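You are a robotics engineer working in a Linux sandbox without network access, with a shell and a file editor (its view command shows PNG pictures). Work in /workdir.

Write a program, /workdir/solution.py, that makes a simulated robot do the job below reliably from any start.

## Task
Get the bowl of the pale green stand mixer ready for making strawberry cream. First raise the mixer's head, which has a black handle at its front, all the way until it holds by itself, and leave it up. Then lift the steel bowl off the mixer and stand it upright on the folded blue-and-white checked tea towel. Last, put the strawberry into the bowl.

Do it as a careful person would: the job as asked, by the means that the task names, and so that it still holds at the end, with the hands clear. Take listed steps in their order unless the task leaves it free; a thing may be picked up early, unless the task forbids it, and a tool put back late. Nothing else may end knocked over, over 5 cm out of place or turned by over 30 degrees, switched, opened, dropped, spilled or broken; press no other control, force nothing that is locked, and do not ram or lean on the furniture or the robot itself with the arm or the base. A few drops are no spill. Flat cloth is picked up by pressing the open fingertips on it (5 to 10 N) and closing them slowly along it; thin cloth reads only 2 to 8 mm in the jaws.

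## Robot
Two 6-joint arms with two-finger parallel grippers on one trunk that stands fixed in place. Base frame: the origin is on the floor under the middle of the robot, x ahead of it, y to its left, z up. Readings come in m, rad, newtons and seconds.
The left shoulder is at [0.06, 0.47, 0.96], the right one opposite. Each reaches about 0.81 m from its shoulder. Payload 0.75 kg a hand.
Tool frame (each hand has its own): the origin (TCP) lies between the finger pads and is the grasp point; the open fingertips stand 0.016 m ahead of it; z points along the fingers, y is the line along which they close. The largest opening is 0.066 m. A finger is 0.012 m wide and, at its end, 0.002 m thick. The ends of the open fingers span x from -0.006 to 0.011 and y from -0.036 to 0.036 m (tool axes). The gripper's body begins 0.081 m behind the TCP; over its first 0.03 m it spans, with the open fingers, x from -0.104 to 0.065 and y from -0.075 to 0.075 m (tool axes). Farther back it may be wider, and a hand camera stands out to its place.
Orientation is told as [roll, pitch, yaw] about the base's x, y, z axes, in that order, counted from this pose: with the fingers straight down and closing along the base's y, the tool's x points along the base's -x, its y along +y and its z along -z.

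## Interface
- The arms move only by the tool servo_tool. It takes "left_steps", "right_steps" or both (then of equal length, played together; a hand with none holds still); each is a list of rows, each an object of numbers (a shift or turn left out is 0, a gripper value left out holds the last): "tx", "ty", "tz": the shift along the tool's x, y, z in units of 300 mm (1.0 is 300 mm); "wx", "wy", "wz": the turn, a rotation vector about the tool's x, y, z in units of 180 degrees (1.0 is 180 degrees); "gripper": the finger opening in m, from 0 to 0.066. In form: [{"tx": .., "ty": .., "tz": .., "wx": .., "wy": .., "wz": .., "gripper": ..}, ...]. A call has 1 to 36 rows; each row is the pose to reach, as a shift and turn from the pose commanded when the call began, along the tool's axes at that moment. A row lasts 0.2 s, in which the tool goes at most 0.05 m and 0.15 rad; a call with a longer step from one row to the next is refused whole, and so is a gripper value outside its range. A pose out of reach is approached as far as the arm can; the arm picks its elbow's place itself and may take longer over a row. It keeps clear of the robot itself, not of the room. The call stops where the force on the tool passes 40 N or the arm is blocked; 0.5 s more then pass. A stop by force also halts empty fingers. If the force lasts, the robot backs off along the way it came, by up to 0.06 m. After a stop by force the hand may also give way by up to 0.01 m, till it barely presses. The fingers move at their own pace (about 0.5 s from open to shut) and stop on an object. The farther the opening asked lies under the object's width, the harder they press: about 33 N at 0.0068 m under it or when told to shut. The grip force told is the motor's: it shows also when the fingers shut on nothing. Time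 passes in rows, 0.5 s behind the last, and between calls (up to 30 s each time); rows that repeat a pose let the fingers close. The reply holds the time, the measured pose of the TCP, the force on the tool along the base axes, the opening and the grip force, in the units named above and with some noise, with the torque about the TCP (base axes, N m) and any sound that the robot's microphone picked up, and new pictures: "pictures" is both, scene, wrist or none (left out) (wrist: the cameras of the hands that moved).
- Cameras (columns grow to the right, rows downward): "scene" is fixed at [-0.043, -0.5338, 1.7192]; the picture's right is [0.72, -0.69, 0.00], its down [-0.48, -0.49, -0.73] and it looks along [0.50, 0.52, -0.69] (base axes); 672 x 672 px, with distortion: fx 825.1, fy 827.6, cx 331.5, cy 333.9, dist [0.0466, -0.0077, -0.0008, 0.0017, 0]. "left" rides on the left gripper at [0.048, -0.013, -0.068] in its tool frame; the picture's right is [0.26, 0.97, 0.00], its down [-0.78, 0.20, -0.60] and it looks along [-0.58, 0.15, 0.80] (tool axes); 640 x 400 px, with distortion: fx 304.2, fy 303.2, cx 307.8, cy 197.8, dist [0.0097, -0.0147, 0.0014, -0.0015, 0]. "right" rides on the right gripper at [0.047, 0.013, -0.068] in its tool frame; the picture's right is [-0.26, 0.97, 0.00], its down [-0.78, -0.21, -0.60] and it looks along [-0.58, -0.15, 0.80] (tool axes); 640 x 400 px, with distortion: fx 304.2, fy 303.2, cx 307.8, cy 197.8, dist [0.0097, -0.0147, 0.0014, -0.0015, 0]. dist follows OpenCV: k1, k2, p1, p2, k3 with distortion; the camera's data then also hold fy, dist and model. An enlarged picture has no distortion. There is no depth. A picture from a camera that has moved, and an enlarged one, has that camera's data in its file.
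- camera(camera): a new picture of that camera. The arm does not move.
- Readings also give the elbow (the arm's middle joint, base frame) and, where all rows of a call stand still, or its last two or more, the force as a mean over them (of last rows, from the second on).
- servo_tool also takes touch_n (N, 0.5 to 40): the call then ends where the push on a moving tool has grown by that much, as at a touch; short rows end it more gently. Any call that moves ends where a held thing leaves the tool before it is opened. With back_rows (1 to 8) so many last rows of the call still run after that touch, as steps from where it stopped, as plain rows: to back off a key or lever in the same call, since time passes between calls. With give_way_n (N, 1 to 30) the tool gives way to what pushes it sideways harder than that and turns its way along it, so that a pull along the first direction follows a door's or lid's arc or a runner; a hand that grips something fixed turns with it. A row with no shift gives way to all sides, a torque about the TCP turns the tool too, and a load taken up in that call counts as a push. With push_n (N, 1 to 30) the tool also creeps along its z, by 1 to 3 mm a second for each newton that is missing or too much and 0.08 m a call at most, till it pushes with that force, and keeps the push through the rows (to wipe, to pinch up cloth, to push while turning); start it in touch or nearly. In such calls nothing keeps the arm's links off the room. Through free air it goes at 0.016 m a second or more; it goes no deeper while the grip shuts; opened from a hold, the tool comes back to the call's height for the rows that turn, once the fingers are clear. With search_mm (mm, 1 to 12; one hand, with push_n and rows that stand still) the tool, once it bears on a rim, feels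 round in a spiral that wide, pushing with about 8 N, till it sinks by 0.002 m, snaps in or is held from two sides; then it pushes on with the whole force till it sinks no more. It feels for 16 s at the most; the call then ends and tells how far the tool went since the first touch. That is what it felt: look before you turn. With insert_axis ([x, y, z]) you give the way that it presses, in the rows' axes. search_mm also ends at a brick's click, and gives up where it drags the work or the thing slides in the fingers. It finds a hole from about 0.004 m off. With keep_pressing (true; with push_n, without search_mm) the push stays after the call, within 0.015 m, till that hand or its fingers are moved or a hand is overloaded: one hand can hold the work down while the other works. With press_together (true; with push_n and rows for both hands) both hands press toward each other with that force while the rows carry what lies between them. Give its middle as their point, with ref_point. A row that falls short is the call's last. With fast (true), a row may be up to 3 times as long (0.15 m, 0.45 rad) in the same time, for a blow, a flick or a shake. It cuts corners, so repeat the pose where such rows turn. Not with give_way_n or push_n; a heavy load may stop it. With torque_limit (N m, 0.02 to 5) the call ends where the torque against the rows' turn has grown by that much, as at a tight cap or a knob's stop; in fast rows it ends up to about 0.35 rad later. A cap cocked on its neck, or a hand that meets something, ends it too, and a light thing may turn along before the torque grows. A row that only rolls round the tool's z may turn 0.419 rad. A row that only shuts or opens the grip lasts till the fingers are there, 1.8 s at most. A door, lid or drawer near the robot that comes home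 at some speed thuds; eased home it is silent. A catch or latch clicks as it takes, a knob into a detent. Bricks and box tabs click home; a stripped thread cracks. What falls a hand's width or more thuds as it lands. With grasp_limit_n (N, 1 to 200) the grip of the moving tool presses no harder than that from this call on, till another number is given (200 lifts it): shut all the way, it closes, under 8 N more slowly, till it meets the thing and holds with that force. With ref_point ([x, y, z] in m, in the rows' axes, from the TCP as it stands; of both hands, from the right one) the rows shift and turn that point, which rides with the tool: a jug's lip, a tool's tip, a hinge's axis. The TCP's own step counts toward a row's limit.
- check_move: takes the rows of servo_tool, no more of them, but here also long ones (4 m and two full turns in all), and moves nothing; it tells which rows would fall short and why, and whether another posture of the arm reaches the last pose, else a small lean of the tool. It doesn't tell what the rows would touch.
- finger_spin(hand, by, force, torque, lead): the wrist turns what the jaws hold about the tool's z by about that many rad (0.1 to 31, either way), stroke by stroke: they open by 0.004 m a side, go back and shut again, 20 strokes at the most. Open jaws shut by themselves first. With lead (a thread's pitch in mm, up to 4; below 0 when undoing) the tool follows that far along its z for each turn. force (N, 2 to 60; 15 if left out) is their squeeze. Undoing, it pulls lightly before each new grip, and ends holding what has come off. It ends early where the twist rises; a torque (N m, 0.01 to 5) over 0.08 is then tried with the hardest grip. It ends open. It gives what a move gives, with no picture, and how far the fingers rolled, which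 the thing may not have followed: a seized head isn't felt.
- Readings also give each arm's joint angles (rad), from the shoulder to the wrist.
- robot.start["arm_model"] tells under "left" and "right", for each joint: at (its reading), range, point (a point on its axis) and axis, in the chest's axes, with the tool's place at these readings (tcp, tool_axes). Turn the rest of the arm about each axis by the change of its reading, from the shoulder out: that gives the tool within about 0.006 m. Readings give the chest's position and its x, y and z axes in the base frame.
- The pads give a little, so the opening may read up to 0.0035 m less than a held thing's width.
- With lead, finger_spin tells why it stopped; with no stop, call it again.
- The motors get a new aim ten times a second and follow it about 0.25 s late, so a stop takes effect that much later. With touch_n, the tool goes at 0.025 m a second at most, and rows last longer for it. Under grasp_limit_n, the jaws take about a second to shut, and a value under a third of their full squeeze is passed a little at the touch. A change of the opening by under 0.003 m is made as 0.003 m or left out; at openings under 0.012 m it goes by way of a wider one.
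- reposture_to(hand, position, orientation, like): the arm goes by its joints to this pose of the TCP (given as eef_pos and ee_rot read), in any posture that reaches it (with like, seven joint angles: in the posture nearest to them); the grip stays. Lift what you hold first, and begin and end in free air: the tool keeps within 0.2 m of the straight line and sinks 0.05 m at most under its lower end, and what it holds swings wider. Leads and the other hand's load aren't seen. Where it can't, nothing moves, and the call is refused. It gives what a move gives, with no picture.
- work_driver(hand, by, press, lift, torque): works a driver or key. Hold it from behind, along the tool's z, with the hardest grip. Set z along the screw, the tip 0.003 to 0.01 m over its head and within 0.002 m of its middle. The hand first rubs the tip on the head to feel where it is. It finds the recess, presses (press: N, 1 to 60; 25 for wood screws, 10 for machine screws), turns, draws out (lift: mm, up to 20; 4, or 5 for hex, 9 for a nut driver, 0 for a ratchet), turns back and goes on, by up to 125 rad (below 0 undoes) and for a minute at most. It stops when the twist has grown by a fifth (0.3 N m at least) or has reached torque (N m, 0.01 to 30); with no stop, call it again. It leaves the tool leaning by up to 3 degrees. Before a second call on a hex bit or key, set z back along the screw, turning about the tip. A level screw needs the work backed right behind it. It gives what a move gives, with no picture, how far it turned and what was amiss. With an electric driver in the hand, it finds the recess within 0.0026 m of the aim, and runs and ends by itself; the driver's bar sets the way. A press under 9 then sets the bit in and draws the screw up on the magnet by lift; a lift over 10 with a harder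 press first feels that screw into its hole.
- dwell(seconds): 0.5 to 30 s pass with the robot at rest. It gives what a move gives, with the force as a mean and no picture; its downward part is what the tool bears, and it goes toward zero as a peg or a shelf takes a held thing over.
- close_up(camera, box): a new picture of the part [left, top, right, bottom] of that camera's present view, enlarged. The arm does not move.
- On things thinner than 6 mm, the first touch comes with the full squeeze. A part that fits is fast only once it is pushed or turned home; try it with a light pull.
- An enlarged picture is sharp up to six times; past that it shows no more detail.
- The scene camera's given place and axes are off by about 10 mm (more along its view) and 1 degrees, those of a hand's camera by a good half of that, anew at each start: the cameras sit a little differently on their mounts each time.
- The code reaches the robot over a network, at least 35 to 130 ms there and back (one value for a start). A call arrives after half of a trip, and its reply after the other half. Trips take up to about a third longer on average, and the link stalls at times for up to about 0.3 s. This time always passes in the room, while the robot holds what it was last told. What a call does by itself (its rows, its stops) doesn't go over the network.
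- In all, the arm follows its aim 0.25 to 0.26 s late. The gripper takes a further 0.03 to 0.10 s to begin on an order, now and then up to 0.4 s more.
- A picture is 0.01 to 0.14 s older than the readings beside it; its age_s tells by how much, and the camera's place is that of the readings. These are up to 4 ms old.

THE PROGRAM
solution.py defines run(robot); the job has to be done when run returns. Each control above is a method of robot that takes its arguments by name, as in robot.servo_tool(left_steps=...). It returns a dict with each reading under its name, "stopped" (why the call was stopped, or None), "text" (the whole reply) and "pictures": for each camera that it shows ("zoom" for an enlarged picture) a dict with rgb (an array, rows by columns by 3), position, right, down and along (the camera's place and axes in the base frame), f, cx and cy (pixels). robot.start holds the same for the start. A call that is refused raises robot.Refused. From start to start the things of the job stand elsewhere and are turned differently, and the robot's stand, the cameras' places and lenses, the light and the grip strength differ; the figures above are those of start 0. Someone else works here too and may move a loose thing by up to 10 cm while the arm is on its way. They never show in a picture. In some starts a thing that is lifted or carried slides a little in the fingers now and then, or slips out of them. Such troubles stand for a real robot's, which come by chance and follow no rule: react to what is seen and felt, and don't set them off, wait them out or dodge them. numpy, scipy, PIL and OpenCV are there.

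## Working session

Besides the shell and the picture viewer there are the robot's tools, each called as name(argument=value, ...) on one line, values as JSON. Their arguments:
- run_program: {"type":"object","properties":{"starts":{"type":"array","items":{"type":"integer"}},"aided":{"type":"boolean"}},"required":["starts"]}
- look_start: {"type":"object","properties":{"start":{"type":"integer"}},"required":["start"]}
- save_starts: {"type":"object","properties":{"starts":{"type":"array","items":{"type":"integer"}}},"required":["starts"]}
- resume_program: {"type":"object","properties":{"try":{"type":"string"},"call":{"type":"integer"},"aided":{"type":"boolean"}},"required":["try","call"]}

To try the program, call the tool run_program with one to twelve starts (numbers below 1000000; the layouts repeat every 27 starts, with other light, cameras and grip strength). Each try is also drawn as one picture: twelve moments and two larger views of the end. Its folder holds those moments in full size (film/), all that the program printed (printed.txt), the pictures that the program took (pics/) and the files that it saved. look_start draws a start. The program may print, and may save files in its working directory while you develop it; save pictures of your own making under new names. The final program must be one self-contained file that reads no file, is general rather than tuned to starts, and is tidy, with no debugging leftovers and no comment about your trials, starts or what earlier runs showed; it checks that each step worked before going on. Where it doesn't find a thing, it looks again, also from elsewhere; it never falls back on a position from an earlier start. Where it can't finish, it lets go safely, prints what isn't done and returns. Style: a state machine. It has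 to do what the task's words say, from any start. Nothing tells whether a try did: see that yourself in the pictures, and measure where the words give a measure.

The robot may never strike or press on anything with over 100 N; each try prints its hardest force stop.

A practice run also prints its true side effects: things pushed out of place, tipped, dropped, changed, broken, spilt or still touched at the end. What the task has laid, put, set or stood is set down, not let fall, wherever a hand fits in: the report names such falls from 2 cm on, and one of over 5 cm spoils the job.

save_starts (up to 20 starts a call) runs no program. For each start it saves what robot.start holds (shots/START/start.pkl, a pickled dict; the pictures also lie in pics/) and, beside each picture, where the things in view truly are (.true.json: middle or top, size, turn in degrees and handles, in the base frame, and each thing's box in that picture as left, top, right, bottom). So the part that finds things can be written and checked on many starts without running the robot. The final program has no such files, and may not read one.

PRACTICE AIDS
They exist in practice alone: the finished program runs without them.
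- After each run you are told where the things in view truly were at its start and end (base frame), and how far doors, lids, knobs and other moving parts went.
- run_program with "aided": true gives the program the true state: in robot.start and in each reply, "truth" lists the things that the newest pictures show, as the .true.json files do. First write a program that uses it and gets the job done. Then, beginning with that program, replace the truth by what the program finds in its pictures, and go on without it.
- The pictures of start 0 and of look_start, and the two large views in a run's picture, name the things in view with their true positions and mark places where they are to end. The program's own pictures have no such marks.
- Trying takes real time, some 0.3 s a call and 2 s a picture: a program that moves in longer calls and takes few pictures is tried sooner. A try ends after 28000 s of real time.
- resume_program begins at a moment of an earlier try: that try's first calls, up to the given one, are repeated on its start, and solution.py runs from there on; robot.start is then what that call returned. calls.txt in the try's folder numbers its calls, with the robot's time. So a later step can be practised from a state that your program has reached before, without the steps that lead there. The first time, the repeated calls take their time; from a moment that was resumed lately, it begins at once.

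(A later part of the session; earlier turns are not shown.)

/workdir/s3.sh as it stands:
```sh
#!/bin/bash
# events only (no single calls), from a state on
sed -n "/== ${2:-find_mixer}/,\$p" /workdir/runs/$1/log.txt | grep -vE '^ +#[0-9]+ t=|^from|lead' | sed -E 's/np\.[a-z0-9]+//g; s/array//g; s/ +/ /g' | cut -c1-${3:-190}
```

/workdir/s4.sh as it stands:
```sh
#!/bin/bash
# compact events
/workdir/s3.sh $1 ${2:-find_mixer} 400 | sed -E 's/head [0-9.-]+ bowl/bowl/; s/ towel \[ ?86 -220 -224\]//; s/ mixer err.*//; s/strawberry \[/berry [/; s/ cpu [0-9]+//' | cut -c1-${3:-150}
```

```bash
cd /workdir; ./s4.sh 041_start46 carry_bowl 130 | sed -E 's/ berry \[[^]]*\]//; s/ load.*//' | grep -vE "find_head|find_towel None|check_head" | head -40; grep -E "^ +#" runs/041_start46/log.txt | tail -22 | head -12 | cut -c1-130
```

```text
== carry_bowl call 44 bowl [ 210 2 -116] tilt 1 yaw -3 foot 0.789
* moved bowl [ 205 -2 -109] tilt 8 yaw -1 foot 0.777 nominal [207. 1. -23.]
* moved bowl [ 184 -139 -103] tilt 8 yaw 8 foot 0.783 nominal [ 188. -136. -17.]
* dropped bowl [ 161 -173 -131] tilt 31 yaw 49 foot 0.734
Trouble: rehearsed slip.
== recover call 50 bowl [ 161 -173 -131] tilt 31 yaw 49 foot 0.734
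* let go bowl [ 161 -173 -131] tilt 31 yaw 49 foot 0.734
 look#55 scene False rim:5/58 foot:20/22 shift [ 0. -0.7 -0. ] [-0.1 -0. 0. ] |z| 0.5
== check_bowl call 55 bowl [ 219 -225 -138] tilt 43 yaw 33 foot 0.691 towel [ 85 -221 -224]
 look#56 scene True head:159/162 handle:36/40 foot:20/22 shift [ 0.4 1.2 -0.2] [-0.1 -0. -0. ] |z| 0.4
 look#59 scene True head:156/162 handle:36/40 foot:6/7 shift [ 0.6 1. -0. ] [ 0. -0. 0.] |z| 0.2
 look#61 left False head:0/0 handle:0/0 foot:10/22 shift [0. 0. 0.] [0. 0. 0.] |z| 0.7
* find_towel (([ 76, -206]), 2)
 look#62 scene True head:156/162 handle:36/40 foot:6/7 shift [0.4 0.6 0. ] [ 0. -0. 0.] |z| 0.2
* fit_bowl None
* fit_bowl None
* fit_bowl None
* fit_bowl None
* fit_bowl None
* fit_bowl None
 look#64 scene True head:159/162 handle:36/40 foot:6/7 shift [0.5 0.4 0. ] [ 0. -0. 0.] |z| 0.1
* fit_bowl None
* fit_bowl None
* fit_bowl None
* fit_bowl None
* fit_bowl None
* fit_bowl None
 look#66 left True head:105/127 handle:9/12 foot:5/8 shift [-1.1 -1.6 -7.3] [-1.3 1.5 -1.3] |z| 0.8
* fit_bowl None
* fit_bowl None
* fit_bowl None
* fit_bowl None
* fit_bowl None
* fit_bowl None
 look#68 left True head:18/20 handle:0/0 foot:8/11 shift [ 1.7 0.9 -0.3] [-0.3 -0.1 0. ] |z| 0.3
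* fit_bowl None
* fit_bowl None
* fit_bowl None
* fit_bowl None
* fit_bowl None
   #45 t=84 r rows=8 F=[18.7, 11.7, -12.1] w=0.0095 g=28.9 p [239 -89 -42] q [ 0.64  0.42  1.67 -2.11 -0.35 -1.58]
   #46 t=87 r rows=10 F=[-8.8, -9.4, -1.2] w=0.0095 g=28.9 p [ 235 -173  -35] q [ 0.8   0.42  1.66 -2.15 -0.29 -1.51]
   #47 t=88 r rows=5 F=[-10.4, -12.6, -1.0] w=0.0095 g=28.3 p [ 233 -220  -37] q [ 0.88  0.44  1.62 -2.22 -0.3  -1.44]
   #48 t=90 r rows=3 F=[-3.4, -3.4, 0.3] w=0.0355 g=0.0 p [ 231 -223  -33] q [ 0.89  0.44  1.61 -2.22 -0.29 -1.46]
   #51 t=92 r rows=1 F=[0.4, 2.5, -0.2] w=0.0355 g=0.0 p [ 231 -223  -32] q [ 0.89  0.44  1.6  -2.24 -0.29 -1.45]
   #52 t=94 r rows=3 F=[-0.2, 1.9, -0.9] w=0.0355 g=0.0 p [ 231 -223  -32] q [ 0.89  0.44  1.6  -2.24 -0.29 -1.45]
   #53 t=97 r rows=14 F=[10.3, 11.9, -2.5] w=0.0355 g=0.0 p [ 313 -179   36] q [ 0.79  0.1   1.86 -2.34 -0.43 -1.38]
   #54 t=98 r rows=3 F=[9.4, 10.9, -2.7] w=0.0655 g=0.1 p [ 313 -178   37] q [ 0.79  0.1   1.86 -2.34 -0.43 -1.38]
   #57 t=108 r rows=36 F=[3.1, 0.6, -7.5] w=0.0655 g=0.0 p [628 136 180] q [ 0.15 -0.33  1.66 -0.44  1.5  -0.24]
   #58 t=110 r rows=7 F=[3.0, 0.5, -7.0] w=0.0655 g=0.0 p [655  54 178] q [ 0.02 -0.35  1.59 -0.01  1.89 -0.04]
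   #60 t=114 l rows=12 F=[4.0, -0.3, 4.5] w=0.066 g=0.0 p [ -15 -366  -35] q [-0.02  0.43  1.65 -0.95  1.39 -0.07]
   #63 t=118 l rows=12 F=[0.2, 0.3, -10.4] w=0.066 g=0.0 p [ -10 -610  177] q [ 0.01 -0.33  1.58  0.    1.91  0.01]
```

```bash
cd /workdir; ls; ls dev; wc -l dev/[a-g]*.py dev/z_dev.py; cat dev/build.sh; cat ev.sh
```

```text
__pycache__
dev
ev.sh
hang.py
hd.sh
mont.py
pics
runs
s2.sh
s3.sh
s4.sh
shots
show.sh
solution.py
start0
tab.py
v.sh
a_base.py
an10.py
an5.py
an5b.py
an8.py
an9.py
b_shapes.py
build.sh
c_view.py
col.py
d_arm.py
e1.py
e2.py
e3.py
e4.py
e5.py
e_world.py
ed.py
f_plan.py
fit2.pkl
fit2.py
fit3.py
fit_head.py
g_job.py
geo.py
grid.py
head0.pkl
kin.py
mk.sh
old
ov.py
p1.py
p2.py
p3.py
p4.py
p5.py
p6.py
p7.py
t1.py
t10.py
t11.py
t12.py
t13.py
t2.py
t3.py
t4.py
t5.py
t6.py
t7.py
t8.py
t9.py
util.py
vis.py
x0.py
x1.py
x10.py
x11.py
x12.py
x13.py
x2.py
x3.py
x4.py
x5.py
x6.py
x7.py
x8.py
x9.py
z_dev.py
   142 dev/a_base.py
     6 dev/an10.py
    16 dev/an5.py
    18 dev/an5b.py
    28 dev/an8.py
    15 dev/an9.py
    53 dev/b_shapes.py
   204 dev/c_view.py
    12 dev/col.py
   312 dev/d_arm.py
    23 dev/e1.py
    24 dev/e2.py
    19 dev/e3.py
    26 dev/e4.py
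    22 dev/e5.py
   278 dev/e_world.py
     9 dev/ed.py
   389 dev/f_plan.py
    90 dev/fit2.py
    39 dev/fit3.py
    52 dev/fit_head.py
   517 dev/g_job.py
    22 dev/geo.py
    14 dev/grid.py
   130 dev/z_dev.py
  2460 total
#!/bin/bash
# build.sh [final] | build.sh dev [extra.py] [state.pkl first_state]
cd /workdir/dev
cat a_base.py b_shapes.py c_view.py d_arm.py e_world.py f_plan.py g_job.py > ../solution.py
if [ "$1" = dev ]; then cat z_dev.py >> ../solution.py; [ -n "$2" ] && [ "$2" != - ] && cat $2 >> ../solution.py
 if [ -n "$3" ]; then echo "RESUME='$(base64 -w0 $3)'; FIRST='$4'" >> ../solution.py; fi; fi
python -m py_compile ../solution.py
#!/bin/bash
# one line of states and troubles per try
for d in /workdir/runs/$1_start*; do
 echo -n "$(basename $d): "; grep -E '^==|^Trouble|^Not done|^Done|^The |Error|skip_to|look#.* False|heard|left the tool' $d/log.txt | sed -E 's/^== ([a-z_]+) call ([0-9]+).*/\1@\2/; s/^ +look#([0-9]+) ([a-z]+) False.*/[no fit \2#\1]/; s/^ +#([0-9]+) t=.*\[(.*(heard|left the tool).*)\].*/[#\1 \2]/' | grep -vE '^(check_|finish|report|find_mixer|release|stand_bowl|aim_bowl|raise_head)' | tr '\n' ' ' | cut -c1-${2:-600}; echo
done
```

```bash
cd /workdir/dev; cat a_base.py b_shapes.py c_view.py
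```

```text
import contextlib
import copy
import itertools

import cv2
import numpy as np
from scipy.spatial import ConvexHull
from scipy.spatial.transform import Rotation

# ---------------------------------------------------------------- geometry

UP = np.array([0.0, 0.0, 1.0])
FLAT = np.array([1.0, 1.0, 0.0])
DEG = np.pi / 180
norm, inv = np.linalg.norm, np.linalg.inv


def unit(v):
    return np.asarray(v, float) / norm(v)


def turn(vector):
    """Rotation matrix of a rotation vector."""
    return cv2.Rodrigues(np.asarray(vector, float))[0]


def turn_vector(matrix):
    return cv2.Rodrigues(np.ascontiguousarray(matrix))[0].ravel()


def about_y(a):
    return np.array([[np.cos(a), 0, np.sin(a)], [0, 1, 0], [-np.sin(a), 0, np.cos(a)]])


def about_z(a):
    return np.array([[np.cos(a), -np.sin(a), 0], [np.sin(a), np.cos(a), 0], [0, 0, 1]])


def heading(a):
    return np.array([np.cos(a), np.sin(a), 0.0])


def azimuth(v):
    return np.arctan2(v[1], v[0])


def tool_axes(pointing, closing):
    """Tool orientation with the fingers along `pointing`, closing as near `closing` as possible."""
    z = unit(pointing)
    y = unit(closing - z * (z @ closing))
    return np.column_stack([np.cross(y, z), y, z])


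def pose(position=(0, 0, 0), axes=np.eye(3)):
    matrix = np.eye(4)
    matrix[:3, :3], matrix[:3, 3] = axes, position
    return matrix


def placed(matrix, points):
    return np.asarray(points) @ matrix[:3, :3].T + matrix[:3, 3]


def shifted(matrix, shift):
    return pose(matrix[:3, 3] + shift, matrix[:3, :3])


def nudged(matrix, x):
    """A pose shifted by x[:3] and turned by x[3:] about its own origin."""
    return pose(matrix[:3, 3] + x[:3], turn(x[3:]) @ matrix[:3, :3])


def gap(a, b):
    """The nudge that takes pose a to pose b."""
    return np.r_[b[:3, 3] - a[:3, 3], turn_vector(b[:3, :3] @ a[:3, :3].T)]


def mirrored(points):
    return np.vstack([points, np.array(points) * [1, -1, 1]])


def ring(radius, z, count=32):
    return np.array([heading(a) * radius + UP * z for a in np.arange(count) * 2 * np.pi / count])


def lattice(xs, ys, zs, pitch):
    ticks = [np.linspace(a, b, int(np.ceil((b - a) / pitch)) + 1) for a, b in (xs, ys, zs)]
    return np.array(np.meshgrid(*ticks)).reshape(3, -1).T


class Solid:
    """The convex hull of some points."""

    def __init__(self, points):
        self.points = np.asarray(points, float)
        self.hull = ConvexHull(self.points)
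        self.planes = np.unique(self.hull.equations.round(6), axis=0)

    def distance(self, points):
        """A lower bound of each point's distance; negative inside."""
        return (points @ self.planes[:, :3].T + self.planes[:, 3]).max(-1)

    def hides(self, eye, points, margin=0.0):
        """Whether the solid, grown by margin, lies between the eye and each point."""
        start = self.planes[:, :3] @ eye + self.planes[:, 3] - margin
        slope = (points - eye) @ self.planes[:, :3].T
        t = -start / np.where(np.abs(slope) < 1e-9, 1e-9, slope)
        enter = np.where(slope < 0, t, 0).max(1)
        leave = np.where(slope >= 0, t, 1).min(1)
        return enter < leave

    def outline(self, eye, pitch):
        """Points of the silhouette, with its direction and the outward normal at each."""
        faces = self.hull.equations
        seen = faces[:, :3] @ eye + faces[:, 3] > 0
        rows = []
        for face, corner in zip(*np.nonzero(seen[:, None] & ~seen[self.hull.neighbors])):
            a, b = self.points[np.delete(self.hull.simplices[face], corner)]
            outward = faces[face, :3] + faces[self.hull.neighbors[face, corner], :3]
            count = max(1, round(norm(b - a) / pitch))
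            rows += [(a + (b - a) * (k + 0.5) / count, unit(b - a), outward) for k in range(count)]
        return np.array(rows).reshape(-1, 3, 3)


def tube_outline(path, radius, eye, pitch):
    """Like Solid.outline, for a round rod bent along a path."""
    rows = []
    for a, b in zip(path[:-1], path[1:]):
        count = max(1, round(norm(b - a) / pitch))
        for k in range(count):
            middle = a + (b - a) * (k + 0.5) / count
            across = unit(np.cross(b - a, middle - eye))
            rows += [(middle + s * radius * across, unit(b - a), s * across) for s in (1, -1)]
    return np.array(rows)


def circle_outline(middle, radius):
    """Like Solid.outline, for a circle round the z axis of a pose."""
    outward = ring(1.0, 0.0, 90) @ middle[:3, :3].T
    return np.stack([middle[:3, 3] + radius * outward, np.cross(middle[:3, 2], outward), outward], 1)


# ---------------------------------------------------------------- shapes (m)
# All work is laid out in the mixer's frame: origin on the head's hinge, x toward the handle, z up.

HEAD = mirrored([
    (-0.0307, 0.046, 0.028), (-0.026, 0.0523, 0.029), (-0.0334, 0.0584, 0.1), (-0.0335, 0.042, 0.114),
    (0.001, 0.0544, -0.003), (0.005, 0.0622, 0.0006), (-0.005, 0.0625, 0.109), (-0.021, 0.0565, 0.1156),
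    (0.225, 0.0543, 0.116), (0.219, 0.062, 0.111), (0.25, 0.0555, -0.0037), (0.251, 0.0639, 0.002),
    (0.2665, 0.059, 0.075), (0.269, 0.04, -0.0032), (0.2703, 0.0562, 0.0033), (0.2744, 0.0488, 0.0768)])
HANDLE = np.array([(x, y, 0.056) for x, y in (
    (0.277, -0.034), (0.293, -0.034), (0.299, -0.0315), (0.3015, -0.0255),
    (0.3015, 0.0255), (0.299, 0.0315), (0.293, 0.034), (0.277, 0.034))])
HANDLE_RADIUS = 0.005
HEAD_TRAVEL = 50 * DEG
BEATER = mirrored([(x, y, z) for x in (0.2, 0.21)
                   for y, z in ((0.026, -0.17), (0.055, -0.125), (0.06, -0.065), (0.01, -0.04))])
HUB = np.vstack([ring(0.048, z, 12) for z in (0, -0.024)]) + [0.205, 0, 0]
COLUMN = mirrored([(x, 0.055, z) for x in (-0.035, 0.08) for z in (-0.2, 0)])
FOOT = mirrored([(x, y - inset, z) for z, inset in ((-0.233, 0.006), (-0.215, 0), (-0.197, 0.011))
                 for x, y in ((-0.038 + inset, 0.095), (-0.008, 0.124), (0.282, 0.124), (0.312 - inset, 0.095))])
TABLE, FOOT_TOP, SEAT_TOP, SEAT_RADIUS = -0.233, -0.197, -0.192, 0.05
USUAL_TABLE_HEIGHT = 0.75
ROUND_MIXER = np.array([(0.3, -0.22, TABLE), (0.45, 0, TABLE), (0.05, -0.25, TABLE), (0.25, 0.25, TABLE)])

# The bowl is placed by the middle of its rim; its wall is given as (radius, height).
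SEAT = np.array([0.205, 0.0, -0.042])
BOWL_WALL = np.array([(0.1, 0), (0.0985, -0.045), (0.09, -0.085), (0.072, -0.117), (0.047, -0.14), (0, -0.14)])
BOWL = np.vstack([ring(r, z, 20) for r, z in BOWL_WALL[:-1]] + [ring(0.055, -0.15, 12)])
BOWL_HANDLE = np.array([(0, y, z) for y in (0.11, 0.125, 0.137) for z in (-0.015, -0.05, -0.085)])
BOWL_RADIUS, BOWL_HEIGHT, BOWL_DEPTH = 0.0985, 0.15, 0.14
TOWEL_SIDE, TOWEL_HEIGHT = 0.158, 0.017
TOWEL = lattice((-TOWEL_SIDE / 2, TOWEL_SIDE / 2), (-TOWEL_SIDE / 2, TOWEL_SIDE / 2), (0.005, 0.01), 1)
BERRY_RADIUS, BERRY_HEIGHT, BERRY_AREA = 0.017, 0.036, 0.000846
HELD_BERRY = np.vstack([ring(0.02, z, 12) for z in (-0.012, 0.02)])

# The hand in its tool frame: rail, both cameras and the wrist motor; then one shut finger, and its outline.
HAND_BOXES = (((-0.019, 0.019), (-0.075, 0.075), (-0.095, -0.07)), ((0.041, 0.064), (-0.024, 0.024), (-0.09, -0.068)),
              ((-0.112, -0.036), (-0.021, 0.021), (-0.133, -0.095)), ((-0.036, 0.02), (-0.025, 0.025), (-0.22, -0.095)))
HAND_BODY, FINE_HAND_BODY = (np.vstack([lattice(*box, pitch) for box in HAND_BOXES]) for pitch in (0.026, 0.013))
FINGER = np.array([(x, y, z) for z, xs, ys in (
    (0.016, (-0.003, 0.009), (0, 0.002)), (0, (-0.009, 0.013), (0.0015, 0.009)),
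    (-0.015, (-0.015, 0.016), (0.003, 0.016)), (-0.03, (-0.022, 0.02), (0.0045, 0.023)),
    (-0.045, (-0.027, 0.028), (0.006, 0.026)), (-0.06, (-0.02, 0.02), (0.007, 0.026))) for x in xs for y in ys])
FINGER_WEDGE = np.array([
    (-0.0013, 0, 0.016), (0.0084, 0, 0.016), (-0.003, 0.002, 0.016), (0.0084, 0.0016, 0.016),
    (-0.0279, 0.0069, -0.06), (0.025, 0.0302, -0.06), (-0.0142, 0.0369, -0.06), (0.0234, 0.0346, -0.06)])
OPEN = 0.066


def fingers(opening, shape=FINGER):
    """The two fingers' points, one row of them for each finger."""
    return mirrored(shape + [0, opening / 2, 0]).reshape(2, -1, 3)


# ---------------------------------------------------------------- pictures


def camera_pose(picture):
    return pose(picture["position"], np.column_stack([picture[k] for k in ("right", "down", "along")]))


class View:
    """A picture seen from a camera pose, with the pixels marked that the robot's own parts hide."""

    def __init__(self, picture, camera, occluders=()):
        self.camera, self.eye = camera, camera[:3, 3]
        self.focal = np.array([picture["f"], picture.get("fy", picture["f"])])
        self.centre = np.array([picture["cx"], picture["cy"]])
        self.distortion = np.array(picture.get("dist", np.zeros(5)), float)
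        r, g, b = cv2.split(cv2.GaussianBlur(np.asarray(picture["rgb"], np.float32), (0, 0), 0.7))
        self.maps = {"green": 8 * (g - 0.77 * r - 0.23 * b) / (g + 25), "dark": -np.sqrt(g) / 4,
                     "blue": 1.5 * np.log((b + 20) / (r + 20)), "red": np.log((r + 15) / (np.maximum(g, b) + 15))}
        self.gradients = {}
        self.hidden = np.zeros(g.shape, np.uint8)
        for points in occluders:
            points = points[(points - self.eye) @ camera[:3, 2] > 0.004]
            if len(points) > 2:
                cv2.fillConvexPoly(self.hidden, cv2.convexHull(self.project(points).astype(np.int32)), 1)
        self.hidden = cv2.dilate(self.hidden, np.ones((9, 9)))

    def seen_from(self, camera):
        other = copy.copy(self)
        other.camera, other.eye = camera, camera[:3, 3]
        return other

    def moved(self, x, centre):
        """The same picture, its camera shifted by x[:3] and turned by x[3:] about a centre."""
        return self.seen_from(nudged(pose(centre), x) @ shifted(self.camera, -centre))

    def project(self, points):
        local = (np.asarray(points) - self.eye) @ self.camera[:3, :3]
        x, y = np.moveaxis(local[..., :2] / np.maximum(local[..., 2:], 1e-3), -1, 0)
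        k1, k2, p1, p2 = self.distortion[:4]
        r = x * x + y * y
        bent = np.stack([x * (k1 * r + k2 * r * r) + 2 * p1 * x * y + p2 * (r + 2 * x * x),
                         y * (k1 * r + k2 * r * r) + 2 * p2 * x * y + p1 * (r + 2 * y * y)], -1)
        return (np.stack([x, y], -1) + bent * (r < 2.5)[..., None]) * self.focal + self.centre

    def rays(self, pixels):
        matrix = np.array([[self.focal[0], 0, self.centre[0]], [0, self.focal[1], self.centre[1]], [0, 0, 1]])
        flat = cv2.undistortPoints(np.asarray(pixels, float).reshape(-1, 1, 2), matrix, self.distortion)
        rays = np.insert(flat.reshape(-1, 2), 2, 1.0, axis=1) @ self.camera[:3, :3].T
        return rays / norm(rays, axis=1, keepdims=True)

    def at_height(self, pixels, z):
        rays = self.rays(pixels)
        return self.eye + rays * ((z - self.eye[2]) / np.minimum(rays[:, 2], -1e-3))[:, None]

    def shows(self, points, border=0):
        """Whether each point falls inside the picture and beside the fingers, or within a border of it."""
        u, v = self.project(points).T
        height, width = self.hidden.shape
        inside = (np.minimum(u, v) > 3 - border) & (u < width - 4 + border) & (v < height - 4 + border)
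        hidden = self.hidden[np.clip(v, 0, height - 1).astype(int), np.clip(u, 0, width - 1).astype(int)]
        return inside & ((points - self.eye) @ self.camera[:3, 2] > 0.015) & ((hidden == 0) | (border > 0))

    def normals(self, rows):
        """An outline's outward normals in the picture."""
        pixels = self.project(rows[:, 0])
        along, outward = (self.project(rows[:, 0] + 1e-4 * rows[:, k]) - pixels for k in (1, 2))
        normals = along[:, ::-1] * [1, -1]
        return normals * (np.where((outward * normals).sum(1) < 0, -1, 1) / (norm(normals, axis=1) + 1e-12))[:, None]

    def gradient(self, name, blur):
        """A map's blurred gradient, scaled so that an edge gives its contrast. Hidden pixels are left out."""
        if (name, blur) not in self.gradients:
            seen = cv2.erode(1 - self.hidden, np.ones((3, 3))).astype(np.float32)
            self.gradients[name, blur] = [
                cv2.GaussianBlur(cv2.Sobel(self.maps[name], -1, dx, 1 - dx) * seen, (0, 0), blur) * blur * 0.31
                for dx in (1, 0)]
        return self.gradients[name, blur]

    def edge_score(self, cue, pixels, normals, blur):
        """How well an outline lies on edges, for many placings of it (pixels: points, 2, placings).

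        The cue names the map that is higher inside the outline; "any" takes a step in either direction.
        """
        u, v = pixels[:, 0].astype(np.float32), pixels[:, 1].astype(np.float32)

        def step(name):
            gx, gy = (cv2.remap(g, u, v, cv2.INTER_LINEAR) for g in self.gradient(name, blur))
            return -gx * normals[:, :1] - gy * normals[:, 1:]

        contrast = np.hypot(step("dark"), step("blue")) if cue == "any" else np.maximum(step(cue), 0)
        hidden = cv2.remap(self.hidden, u, v, cv2.INTER_NEAREST, borderValue=1)
        return np.where(hidden, 0.3, firmness(0.6 * contrast)).sum(0)

    def edge_contrast(self, cue, pixels, normals, reach):
        """Contrast of an edge on each normal, for offsets from -reach to reach in half pixels."""
        half = 3 if cue == "any" else 5
        offsets = np.arange(-2 * reach - half, 2 * reach + half + 1) / 2
        u, v = np.moveaxis(pixels[:, None] + normals[:, None] * offsets[:, None], -1, 0).astype(np.float32)
        kernel = np.r_[1:half + 1, 0, -half:0][None] / (half * (half + 1) / 2)

        def step(name):
            line = cv2.remap(self.maps[name], u, v, cv2.INTER_LINEAR, borderMode=cv2.BORDER_REPLICATE)
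            return cv2.filter2D(line, -1, kernel)[:, half:-half]

        contrast = 2 * np.hypot(step("dark"), step("blue")) if cue == "any" else np.maximum(step(cue), 0)
        return contrast * (cv2.remap(self.hidden, u, v, cv2.INTER_NEAREST, borderValue=1)[:, half:-half] == 0)


def firmness(contrast):
    """How surely a step of that contrast is an edge, from 0 to 1."""
    return contrast * contrast / (contrast * contrast + 0.09)


class Fit:
    """Moves a view's camera so that known outlines fall on the picture's edges.

    outlines(view) gives {name: (cue, rows of point, direction, outward)}. The camera may move by
    spread @ z, z being about unit size, with turns taken about centre. Afterwards x is that move, view the
    moved view and found[name] the number of outline points that lie on an edge, out of tried[name].
    """

    def __init__(self, view, outlines, spread, centre):
        self.start, self.outlines, self.spread, self.centre = view, outlines, spread, centre
        self.z = np.zeros(spread.shape[1])
        self.knowledge = np.zeros((len(self.z), len(self.z)))
        self.found, self.tried = {}, {}
        chance = np.random.default_rng(0)
        reach = 130
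        while reach > 9:
            reach = 0.4 * self.search(reach, chance)
        for reach in (6, 4, 3, 3):
            self.refine(reach)
        self.x = spread @ self.z
        self.view = view.moved(self.x, centre)

    def linearise(self, border):
        """For each outline: its name, cue, pixels, their outward normals and how z shifts them."""
        view = self.start.moved(self.spread @ self.z, self.centre)
        others = [self.start.moved(self.spread @ (self.z + d), self.centre) for d in np.eye(len(self.z)) * 1e-3]
        parts = []
        for name, (cue, rows) in self.outlines(view).items():
            self.found[name] = self.tried[name] = 0
            rows = rows[view.shows(rows[:, 0], border)]
            if len(rows):
                points = rows[:, 0]
                pixels = view.project(points)
                shifts = np.stack([(v.project(points) - pixels) * 1e3 for v in others], -1)
                parts.append((name, cue, pixels, view.normals(rows), shifts))
        return parts

    def search(self, reach, chance):
        """Coarse step: samples camera moves and narrows in on those that put most outline on edges."""
        parts = self.linearise(int(reach / 2))
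        if not parts:
            return 0
        shifts = np.vstack([part[4] for part in parts])
        moment = np.einsum("nak,nal->kl", shifts, shifts) / len(shifts)
        reach = min(reach, 3 * np.sqrt(np.linalg.eigvalsh(moment)[-1]))
        blur = max(1.5, reach / 10)
        mean = np.zeros(len(self.z))
        cover = inv(0.5 * np.eye(len(mean)) + moment / (0.6 * reach) ** 2)
        for count in (2500, 800, 500, 500):
            steps = np.vstack([mean, chance.multivariate_normal(mean, cover, count)])
            score = sum(self.start.edge_score(cue, pixels[..., None] + shift @ steps.T, normals, blur)
                        for _, cue, pixels, normals, shift in parts)
            best = steps[np.argsort(0.004 * ((steps + self.z) ** 2).sum(1) - score / len(shifts))[:20]]
            mean, cover = best[0], np.atleast_2d(np.cov(best.T)) + 0.05 * cover
        self.z = self.z + mean
        return reach

    def refine(self, reach):
        """Fine step: robust least squares on the nearest edges."""
        parts = self.linearise(0)
        if not parts:
            return
        names = np.concatenate([[part[0]] * len(part[2]) for part in parts])
        contrast = np.vstack([self.start.edge_contrast(cue, pixels, normals, reach)
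                              for _, cue, pixels, normals, _ in parts])
        slope = np.vstack([np.einsum("na,nak->nk", normals, shifts) for *_, normals, shifts in parts])
        offsets = np.arange(-2 * reach, 2 * reach + 1) / 2
        peak = contrast.max(1)
        near = np.abs(offsets - offsets[(contrast * (1 - 0.04 * np.abs(offsets))).argmax(1)][:, None]) <= 2
        weight = near * np.maximum(contrast - 0.6 * peak[:, None], 0) + 1e-9
        miss, sure = weight @ offsets / weight.sum(1), firmness(peak)
        step = np.zeros(len(self.z))
        for _ in range(4):
            trust = 0.06 * sure * (sure > 0.3) / (1 + ((miss - slope @ step) / (reach / 3)) ** 2)
            self.knowledge = slope.T @ (slope * trust[:, None])
            step = np.linalg.solve(self.knowledge + np.eye(len(step)), slope.T @ (trust * miss) - self.z)
        self.z = self.z + step
        on_edge = (sure > 0.4) & (np.abs(miss - slope @ step) < 1.8)
        for name in self.found:
            self.found[name], self.tried[name] = int(on_edge[names == name].sum()), int((names == name).sum())

    def carry(self, thing):
        """Where a thing is if it has moved, and not the camera."""
        return self.start.camera @ inv(self.view.camera) @ thing

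    def holds(self, name, least, share=0.5):
        """Whether enough of an outline, or with None of all of them, lies on edges."""
        names = [n for n in self.found if name in (n, None)]
        return sum(self.found[n] for n in names) >= max(least, share * sum(self.tried[n] for n in names))
```

```bash
cd /workdir/dev; cat d_arm.py
```

```text
# ---------------------------------------------------------------- the arms

UPPER_ARM, FOREARM, HAND_LENGTH, ELBOW_OFFSET = 0.3059, 0.3, 0.2, 0.196
JOINT_LOW = np.array([-2.93, -1.7, 0.4, -2.93, -1.72, -2.93])
JOINT_HIGH = np.array([2.93, 1.12, 2.98, 2.93, 2.08, 2.93])
STRAIGHT_ELBOW, STRAIGHT_ELBOW_LADEN, STRAIGHT_ELBOW_SINKING = 1.1, 1.55, 0.9
SOFTNESS = np.array([1, 1, 1, 2, 2, 2])
MOST_SAG = np.array([0.02, 0.035, 0.025, 0.03, 0.03, 0.03])
BOWL_LOAD = np.array([0.03, 0.03, 0.018, 0.06, 0.06, 0.33])
LOAD_DOUBT = np.array([0.006, 0.012, 0.008, 0.015, 0.015, 0.015])
PAUSE_ROWS = 1.5
LINK_RADIUS = 0.035
STAND_FRONT, STAND_TOP = 0.115, -0.11


class Trouble(Exception):
    """A step did not work out."""


def linkage(q):
    """Elbow, wrist and tool pose for six joint angles, counted from the shoulder."""
    swivel = about_z(q[0])
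    forearm = swivel @ about_y(q[1] + q[2])
    elbow = swivel @ about_y(q[1] + ELBOW_OFFSET)[:, 2] * UPPER_ARM
    wrist = elbow + forearm[:, 2] * FOREARM
    axes = forearm @ about_z(q[3]) @ about_y(q[4]) @ about_z(q[5])
    return elbow, wrist, pose(wrist + axes[:, 2] * HAND_LENGTH, axes)


def postures(tool):
    """The joint angles that put the tool at a pose counted from the shoulder."""
    wrist = tool[:3, 3] - tool[:3, 2] * HAND_LENGTH
    cosine = (wrist @ wrist - UPPER_ARM ** 2 - FOREARM ** 2) / (2 * UPPER_ARM * FOREARM)
    if abs(cosine) > 1:
        return []
    bend = np.arccos(cosine)
    lean = np.arctan2(norm(wrist[:2]), wrist[2]) - np.arctan2(FOREARM * np.sin(bend), UPPER_ARM + FOREARM * cosine)
    m = (about_z(azimuth(wrist)) @ about_y(lean + bend)).T @ tool[:3, :3]
    options = [np.array([azimuth(wrist), lean - ELBOW_OFFSET, bend + ELBOW_OFFSET, azimuth(s * m[:, 2]),
                         s * np.arccos(np.clip(m[2, 2], -1, 1)), np.arctan2(s * m[2, 1], -s * m[2, 0])])
               for s in (1, -1)]
    return [q for q in options if (q > JOINT_LOW).all() and (q < JOINT_HIGH).all()]


def nearest_posture(tool, q):
    return min(postures(tool), key=lambda option: np.abs(option - q).sum(), default=None)


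def joint_steps(a, b, pitch):
    """Joint angles on the straight way from a to b, without a."""
    return list(np.linspace(a, b, int(np.abs(b - a).max() / pitch) + 2)[1:])


def droop(q):
    """How far each motor's aim lies from its joint when the empty arm rests."""
    return np.array([0, 0.0126 - 0.07 * norm(linkage(q)[1][:2]), 0.003, 0, -0.006, 0])


def in_strokes(path, straight, hold_tip):
    """A path in which a nearly straight arm turns shoulder and elbow only both up or both down.

    Turning against each other, their friction would read as a collision. The wrist keeps the hand's
    orientation through the strokes, or with hold_tip its place.
    """
    def bent_to(q, pair):
        wrist, tool = linkage(np.r_[q[0], pair, q[3:]])[1], linkage(q)[2]
        axes = tool[:3, :3]
        if hold_tip:
            axes = turn(np.cross(axes[:, 2], unit(tool[:3, 3] - wrist))) @ axes
        posture = nearest_posture(pose(wrist + axes[:, 2] * HAND_LENGTH, axes), q)
        return posture if posture is not None and np.abs(posture - q).max() < 0.3 else np.r_[q[0], pair, q[3:]]

    fine = [q for a, b in zip(path, path[1:]) for q in joint_steps(a, b, 0.015)]
    result, last = [path[0]], path[0]
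    for k, q in enumerate(fine, 1):
        if q[2] > straight:
            result.append(q)
        elif k == len(fine) or (np.abs(q - last) > [0.06, 0.03, 0.05, 0.15, 0.15, 0.15]).any():
            pair = result[-1][1:3]
            rising, sinking = (q[1:3] - pair).min() < -0.007, (q[1:3] - pair).max() > 0.007
            if rising:
                pair = np.minimum(q[1:3], pair - 0.005)
                result.append(bent_to((last + q) / 2 if sinking else q, pair))
            if sinking or not rising:
                result.append(bent_to(q, np.maximum(q[1:3], pair + 0.005) if sinking else pair))
        else:
            continue
        last = q
    return result


class Arm:
    """One arm. Joint angles are the true ones and poses lie in the mixer's frame, as far as both are known."""

    def __init__(self, robot, side, estimate):
        self.robot, self.side, self.estimate = robot, side, estimate
        self.shoulder = np.add(robot.start["chest position"], robot.start["arm_model"][side]["point"][1])
        self.signs = np.array([-1, 1, 1, -1, 1, -1]) if side == "left" else np.ones(6)
        self.read(robot.start)
        self.rest = self.reading.copy()
        self.mount = inv(pose(self.shoulder) @ linkage(self.reading)[2]) @ camera_pose(robot.start["pictures"][side])
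        self.calibrated = self.oriented = False
        self.aim = self.reading + droop(self.reading)
        self.sag, self.load, self.burden, self.overloaded = np.zeros(6), np.zeros(6), None, False
        self.straight, self.least_opening = STRAIGHT_ELBOW, 0.0

    def read(self, reply):
        self.reading = np.delete(reply[self.side + "_joint angles"], 2) * self.signs
        self.opening, self.force = reply[self.side + "_width"], np.array(reply[self.side + "_wrist_force"])

    @property
    def joints(self):
        return self.reading + self.estimate[self.side]

    @property
    def holding(self):
        return self.least_opening > 0

    @property
    def parked(self):
        return self.rest + self.estimate[self.side]

    @property
    def root(self):
        return self.estimate.base @ pose(self.shoulder)

    @property
    def tool(self):
        return self.tool_at(self.joints)

    def tool_at(self, q):
        return self.root @ linkage(q)[2]

    def parts(self, q):
        """The tool pose and the centre line of the links."""
        elbow, wrist, tool = linkage(q)
        line = np.vstack([np.linspace(0.5 * elbow, elbow, 4), np.linspace(elbow, wrist, 8)[1:]])
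        return self.root @ tool, placed(self.root, line)

    def silhouettes(self):
        """Point sets whose hulls cover the arm."""
        tool, line = self.parts(self.joints)
        box = lattice(*[(-LINK_RADIUS, LINK_RADIUS)] * 3, 1)
        return [np.vstack([line[a] + box, line[b] + box]) for a, b in ((0, 3), (3, -1))] + [
            placed(tool, HAND_BODY), placed(tool, fingers(self.opening).reshape(-1, 3))]

    def off_stand(self, points):
        """How far points keep from the platform that carries the arms."""
        x, _, z = placed(inv(self.root), points).T
        return np.maximum(x - STAND_FRONT, z - STAND_TOP).min()

    def postures(self, tool):
        return postures(inv(self.root) @ tool)

    def trace(self, tools, q):
        """Joint angles for a run of nearby poses, going on from q; None if the arm cannot follow them."""
        path = []
        for tool in tools:
            nearest = nearest_posture(inv(self.root) @ tool, q)
            if nearest is None or np.abs(nearest - q).max() > 0.9:
                return None
            path.append(nearest)
            q = nearest
        return path

    def call(self, control, **arguments):
        try:
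            reply = control(**arguments)
        except self.robot.Refused as refusal:
            raise Trouble(f"the {self.side} arm refused a move ({refusal})")
        self.read(reply)
        if reply["stopped"]:
            self.aim = self.reading.copy()
        if self.opening < self.least_opening:
            self.least_opening = 0.0
            raise Trouble(f"the {self.side} hand lost its hold")
        return reply

    def command(self, rows, **options):
        return self.call(self.robot.servo_tool, **{self.side + "_steps": rows}, **options)

    def skip_to(self, aim):
        """Goes to a nearby aim by the joints, which also leads through a straight wrist."""
        self.aim, tool = aim, pose(self.shoulder) @ linkage(aim)[2]
        self.call(self.robot.reposture_to, hand=self.side, position=tool[:3, 3].tolist(),
                  orientation=Rotation.from_matrix(tool[:3, :3] * [-1, 1, -1]).as_euler("xyz").tolist(),
                  like=np.insert(aim * self.signs, 2, 0.0).tolist())

    def resting_aim(self, q):
        return q + droop(q) + self.sag + self.load

    def dead_band(self, q):
        """How much more or less a motor has to be asked for before its joint slides."""
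        shoulder = 0.004 + 0.034 * norm(linkage(q)[1][:2]) + 0.2 * min(abs(self.load[1]), 0.04)
        return np.array([0.003, shoulder, 0.008, 0.003, 0.005, 0.003])

    def aims_for(self, path):
        """Motor aims for a path of readings, each joint led through its dead band, and each joint's last way.

        An aim is repeated where the arm should pause: at the end of a stroke, and at the very end.
        """
        turning_point, band = self.reading, self.dead_band(self.reading)
        slack = np.clip(self.aim - self.resting_aim(self.reading), -band, band)
        way, aims = np.zeros(6), [self.aim]
        for last, goal in zip(path, path[1:]):
            for q in joint_steps(last, goal, 0.02):
                moving = (np.abs(q - turning_point) > 0.0025) | ((q - turning_point) * way > 0)
                way, before = np.where(moving, np.sign(q - turning_point), way), way
                turning_point = np.where(moving, q, turning_point)
                if q[2] < self.straight and moving[1] != moving[2]:
                    way[1:3] = way[1] if moving[1] else way[2]
                if q[2] < self.straight and way[1] * before[1] < 0:
                    aims.append(aims[-1])
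                aim = self.resting_aim(q) + np.where(way == 0, slack, self.dead_band(q) * way)
                aims += joint_steps(aims[-1], aim, 0.005)
        return aims + aims[-1:], way

    def follow(self, aims, pace):
        """Plays motor aims as rows of servo_tool; False if the move was stopped or fell short."""
        tools = [linkage(aim)[2] for aim in aims]
        steps = np.array([np.r_[norm(gap(a, b).reshape(2, 3), axis=1) / [0.036, 0.11], np.abs(q - p) / 0.14].max()
                          for a, b, p, q in zip(tools, tools[1:], aims, aims[1:])])
        paces = [min(pace, 0.4) if aim[2] < self.straight else pace for aim in aims[1:]]
        length = np.cumsum(np.r_[0, np.where(steps < 1e-7, PAUSE_ROWS, steps / paces)])
        marks = np.searchsorted(length, np.linspace(0, length[-1], int(length[-1]) + 2)[1:])
        origin = tools[0]
        for first in range(0, len(marks), 36):
            part = marks[first:first + 36]
            rows = [gap(pose(), inv(origin) @ tools[mark]) / np.repeat([0.3, np.pi], 3) for mark in part]
            self.aim, origin = aims[part[-1]], tools[part[-1]]
            reply = self.command([dict(zip(("tx", "ty", "tz", "wx", "wy", "wz"), row.tolist())) for row in rows])
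            if reply["stopped"]:
                return False
            if "would meet" in reply["text"]:
                self.aim = self.resting_aim(self.reading)
                raise Trouble(f"the {self.side} arm came too near the robot itself")
            if "out of reach" in reply["text"]:
                reached = linkage(self.resting_aim(self.reading))[2]
                done = first + np.argmin([norm(gap(reached, tools[mark])) for mark in part])
                self.skip_to(aims[marks[min(done + 3, len(marks) - 1)]])
                return False
        return True

    def play(self, path, pace=1.0, loaded=False, hold_tip=False):
        """Moves through a list of joint angles and notes the sag, or the load; False if the move was stopped."""
        readings = [self.reading] + [q - self.estimate[self.side] for q in path]
        if self.burden is not None:
            usual = self.usual_load()
            self.overloaded |= self.load[1] < usual[1] - 1.5 * LOAD_DOUBT[1]
            self.load = np.clip(self.load, usual - LOAD_DOUBT, usual + LOAD_DOUBT)
        if self.overloaded:  # The elbow takes over what the shoulder cannot raise.
            readings = [q + max(self.reading[1] - q[1], 0) * np.array([0, 1, -1, 0, 0, 0]) for q in readings]
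        aims, way = self.aims_for(in_strokes(readings, self.straight, hold_tip))
        if not self.follow(aims, pace):
            return False
        lead, band = self.aim - self.resting_aim(self.reading), self.dead_band(self.reading)
        if np.abs(lead).max() > 0.15:
            other = nearest_posture(linkage(self.aim)[2], self.reading)
            self.aim = self.aim if other is None else other
            return True
        surplus = lead - np.where(way == 0, np.clip(lead, -band, band), band * way)
        if loaded or self.burden is not None:
            self.load = self.load + surplus
        else:
            self.sag = np.clip(self.sag + surplus, -MOST_SAG, MOST_SAG)
        return True

    def rates(self, direction, point=(0, 0, 0)):
        """How fast each joint carries a point of the hand in a direction."""
        return np.array([(placed(self.tool_at(self.joints + d), point) - placed(self.tool, point)) @ direction
                         for d in np.eye(6) * 1e-4]) * 1e4

    def usual_load(self):
        return BOWL_LOAD * self.rates(UP, self.burden)

    def take_up(self, burden):
        """Bears the bowl's weight, which hangs at that point of the tool frame."""
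        self.burden, self.straight = burden, STRAIGHT_ELBOW_LADEN
        self.load = self.usual_load()

    def put_down(self):
        self.burden, self.load, self.overloaded = None, np.zeros(6), False

    def direct_load(self, direction, most):
        """Turns the lead that bears a load into one that presses in that direction only, and no longer than most."""
        rates = self.rates(direction)
        length = min(rates @ self.load, most - rates @ (self.sag + droop(self.reading)))
        self.load = SOFTNESS * rates * length / (rates @ (SOFTNESS * rates))

    @property
    def stretching_force(self):
        """The part of the force reading that points away from the shoulder."""
        return self.force @ unit(linkage(self.reading)[1])

    def unload(self):
        """Stops bearing on what the hand holds."""
        if self.load.any():
            self.put_down()
            self.follow(list(np.linspace(self.aim, self.resting_aim(self.reading), 12)), 0.4)

    def open(self, opening=OPEN):
        self.least_opening = 0.0
        self.command([{"gripper": opening}] * 3)

    def grasp(self, least, most, force=200):
        """Shuts the fingers; True if they stop between these openings. From then on a slip is noticed."""
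        self.command([{"gripper": 0.0}] * (3 if force > 10 else 9), grasp_limit_n=force)
        held = least < self.opening < most
        self.least_opening = least * held
        return held
```

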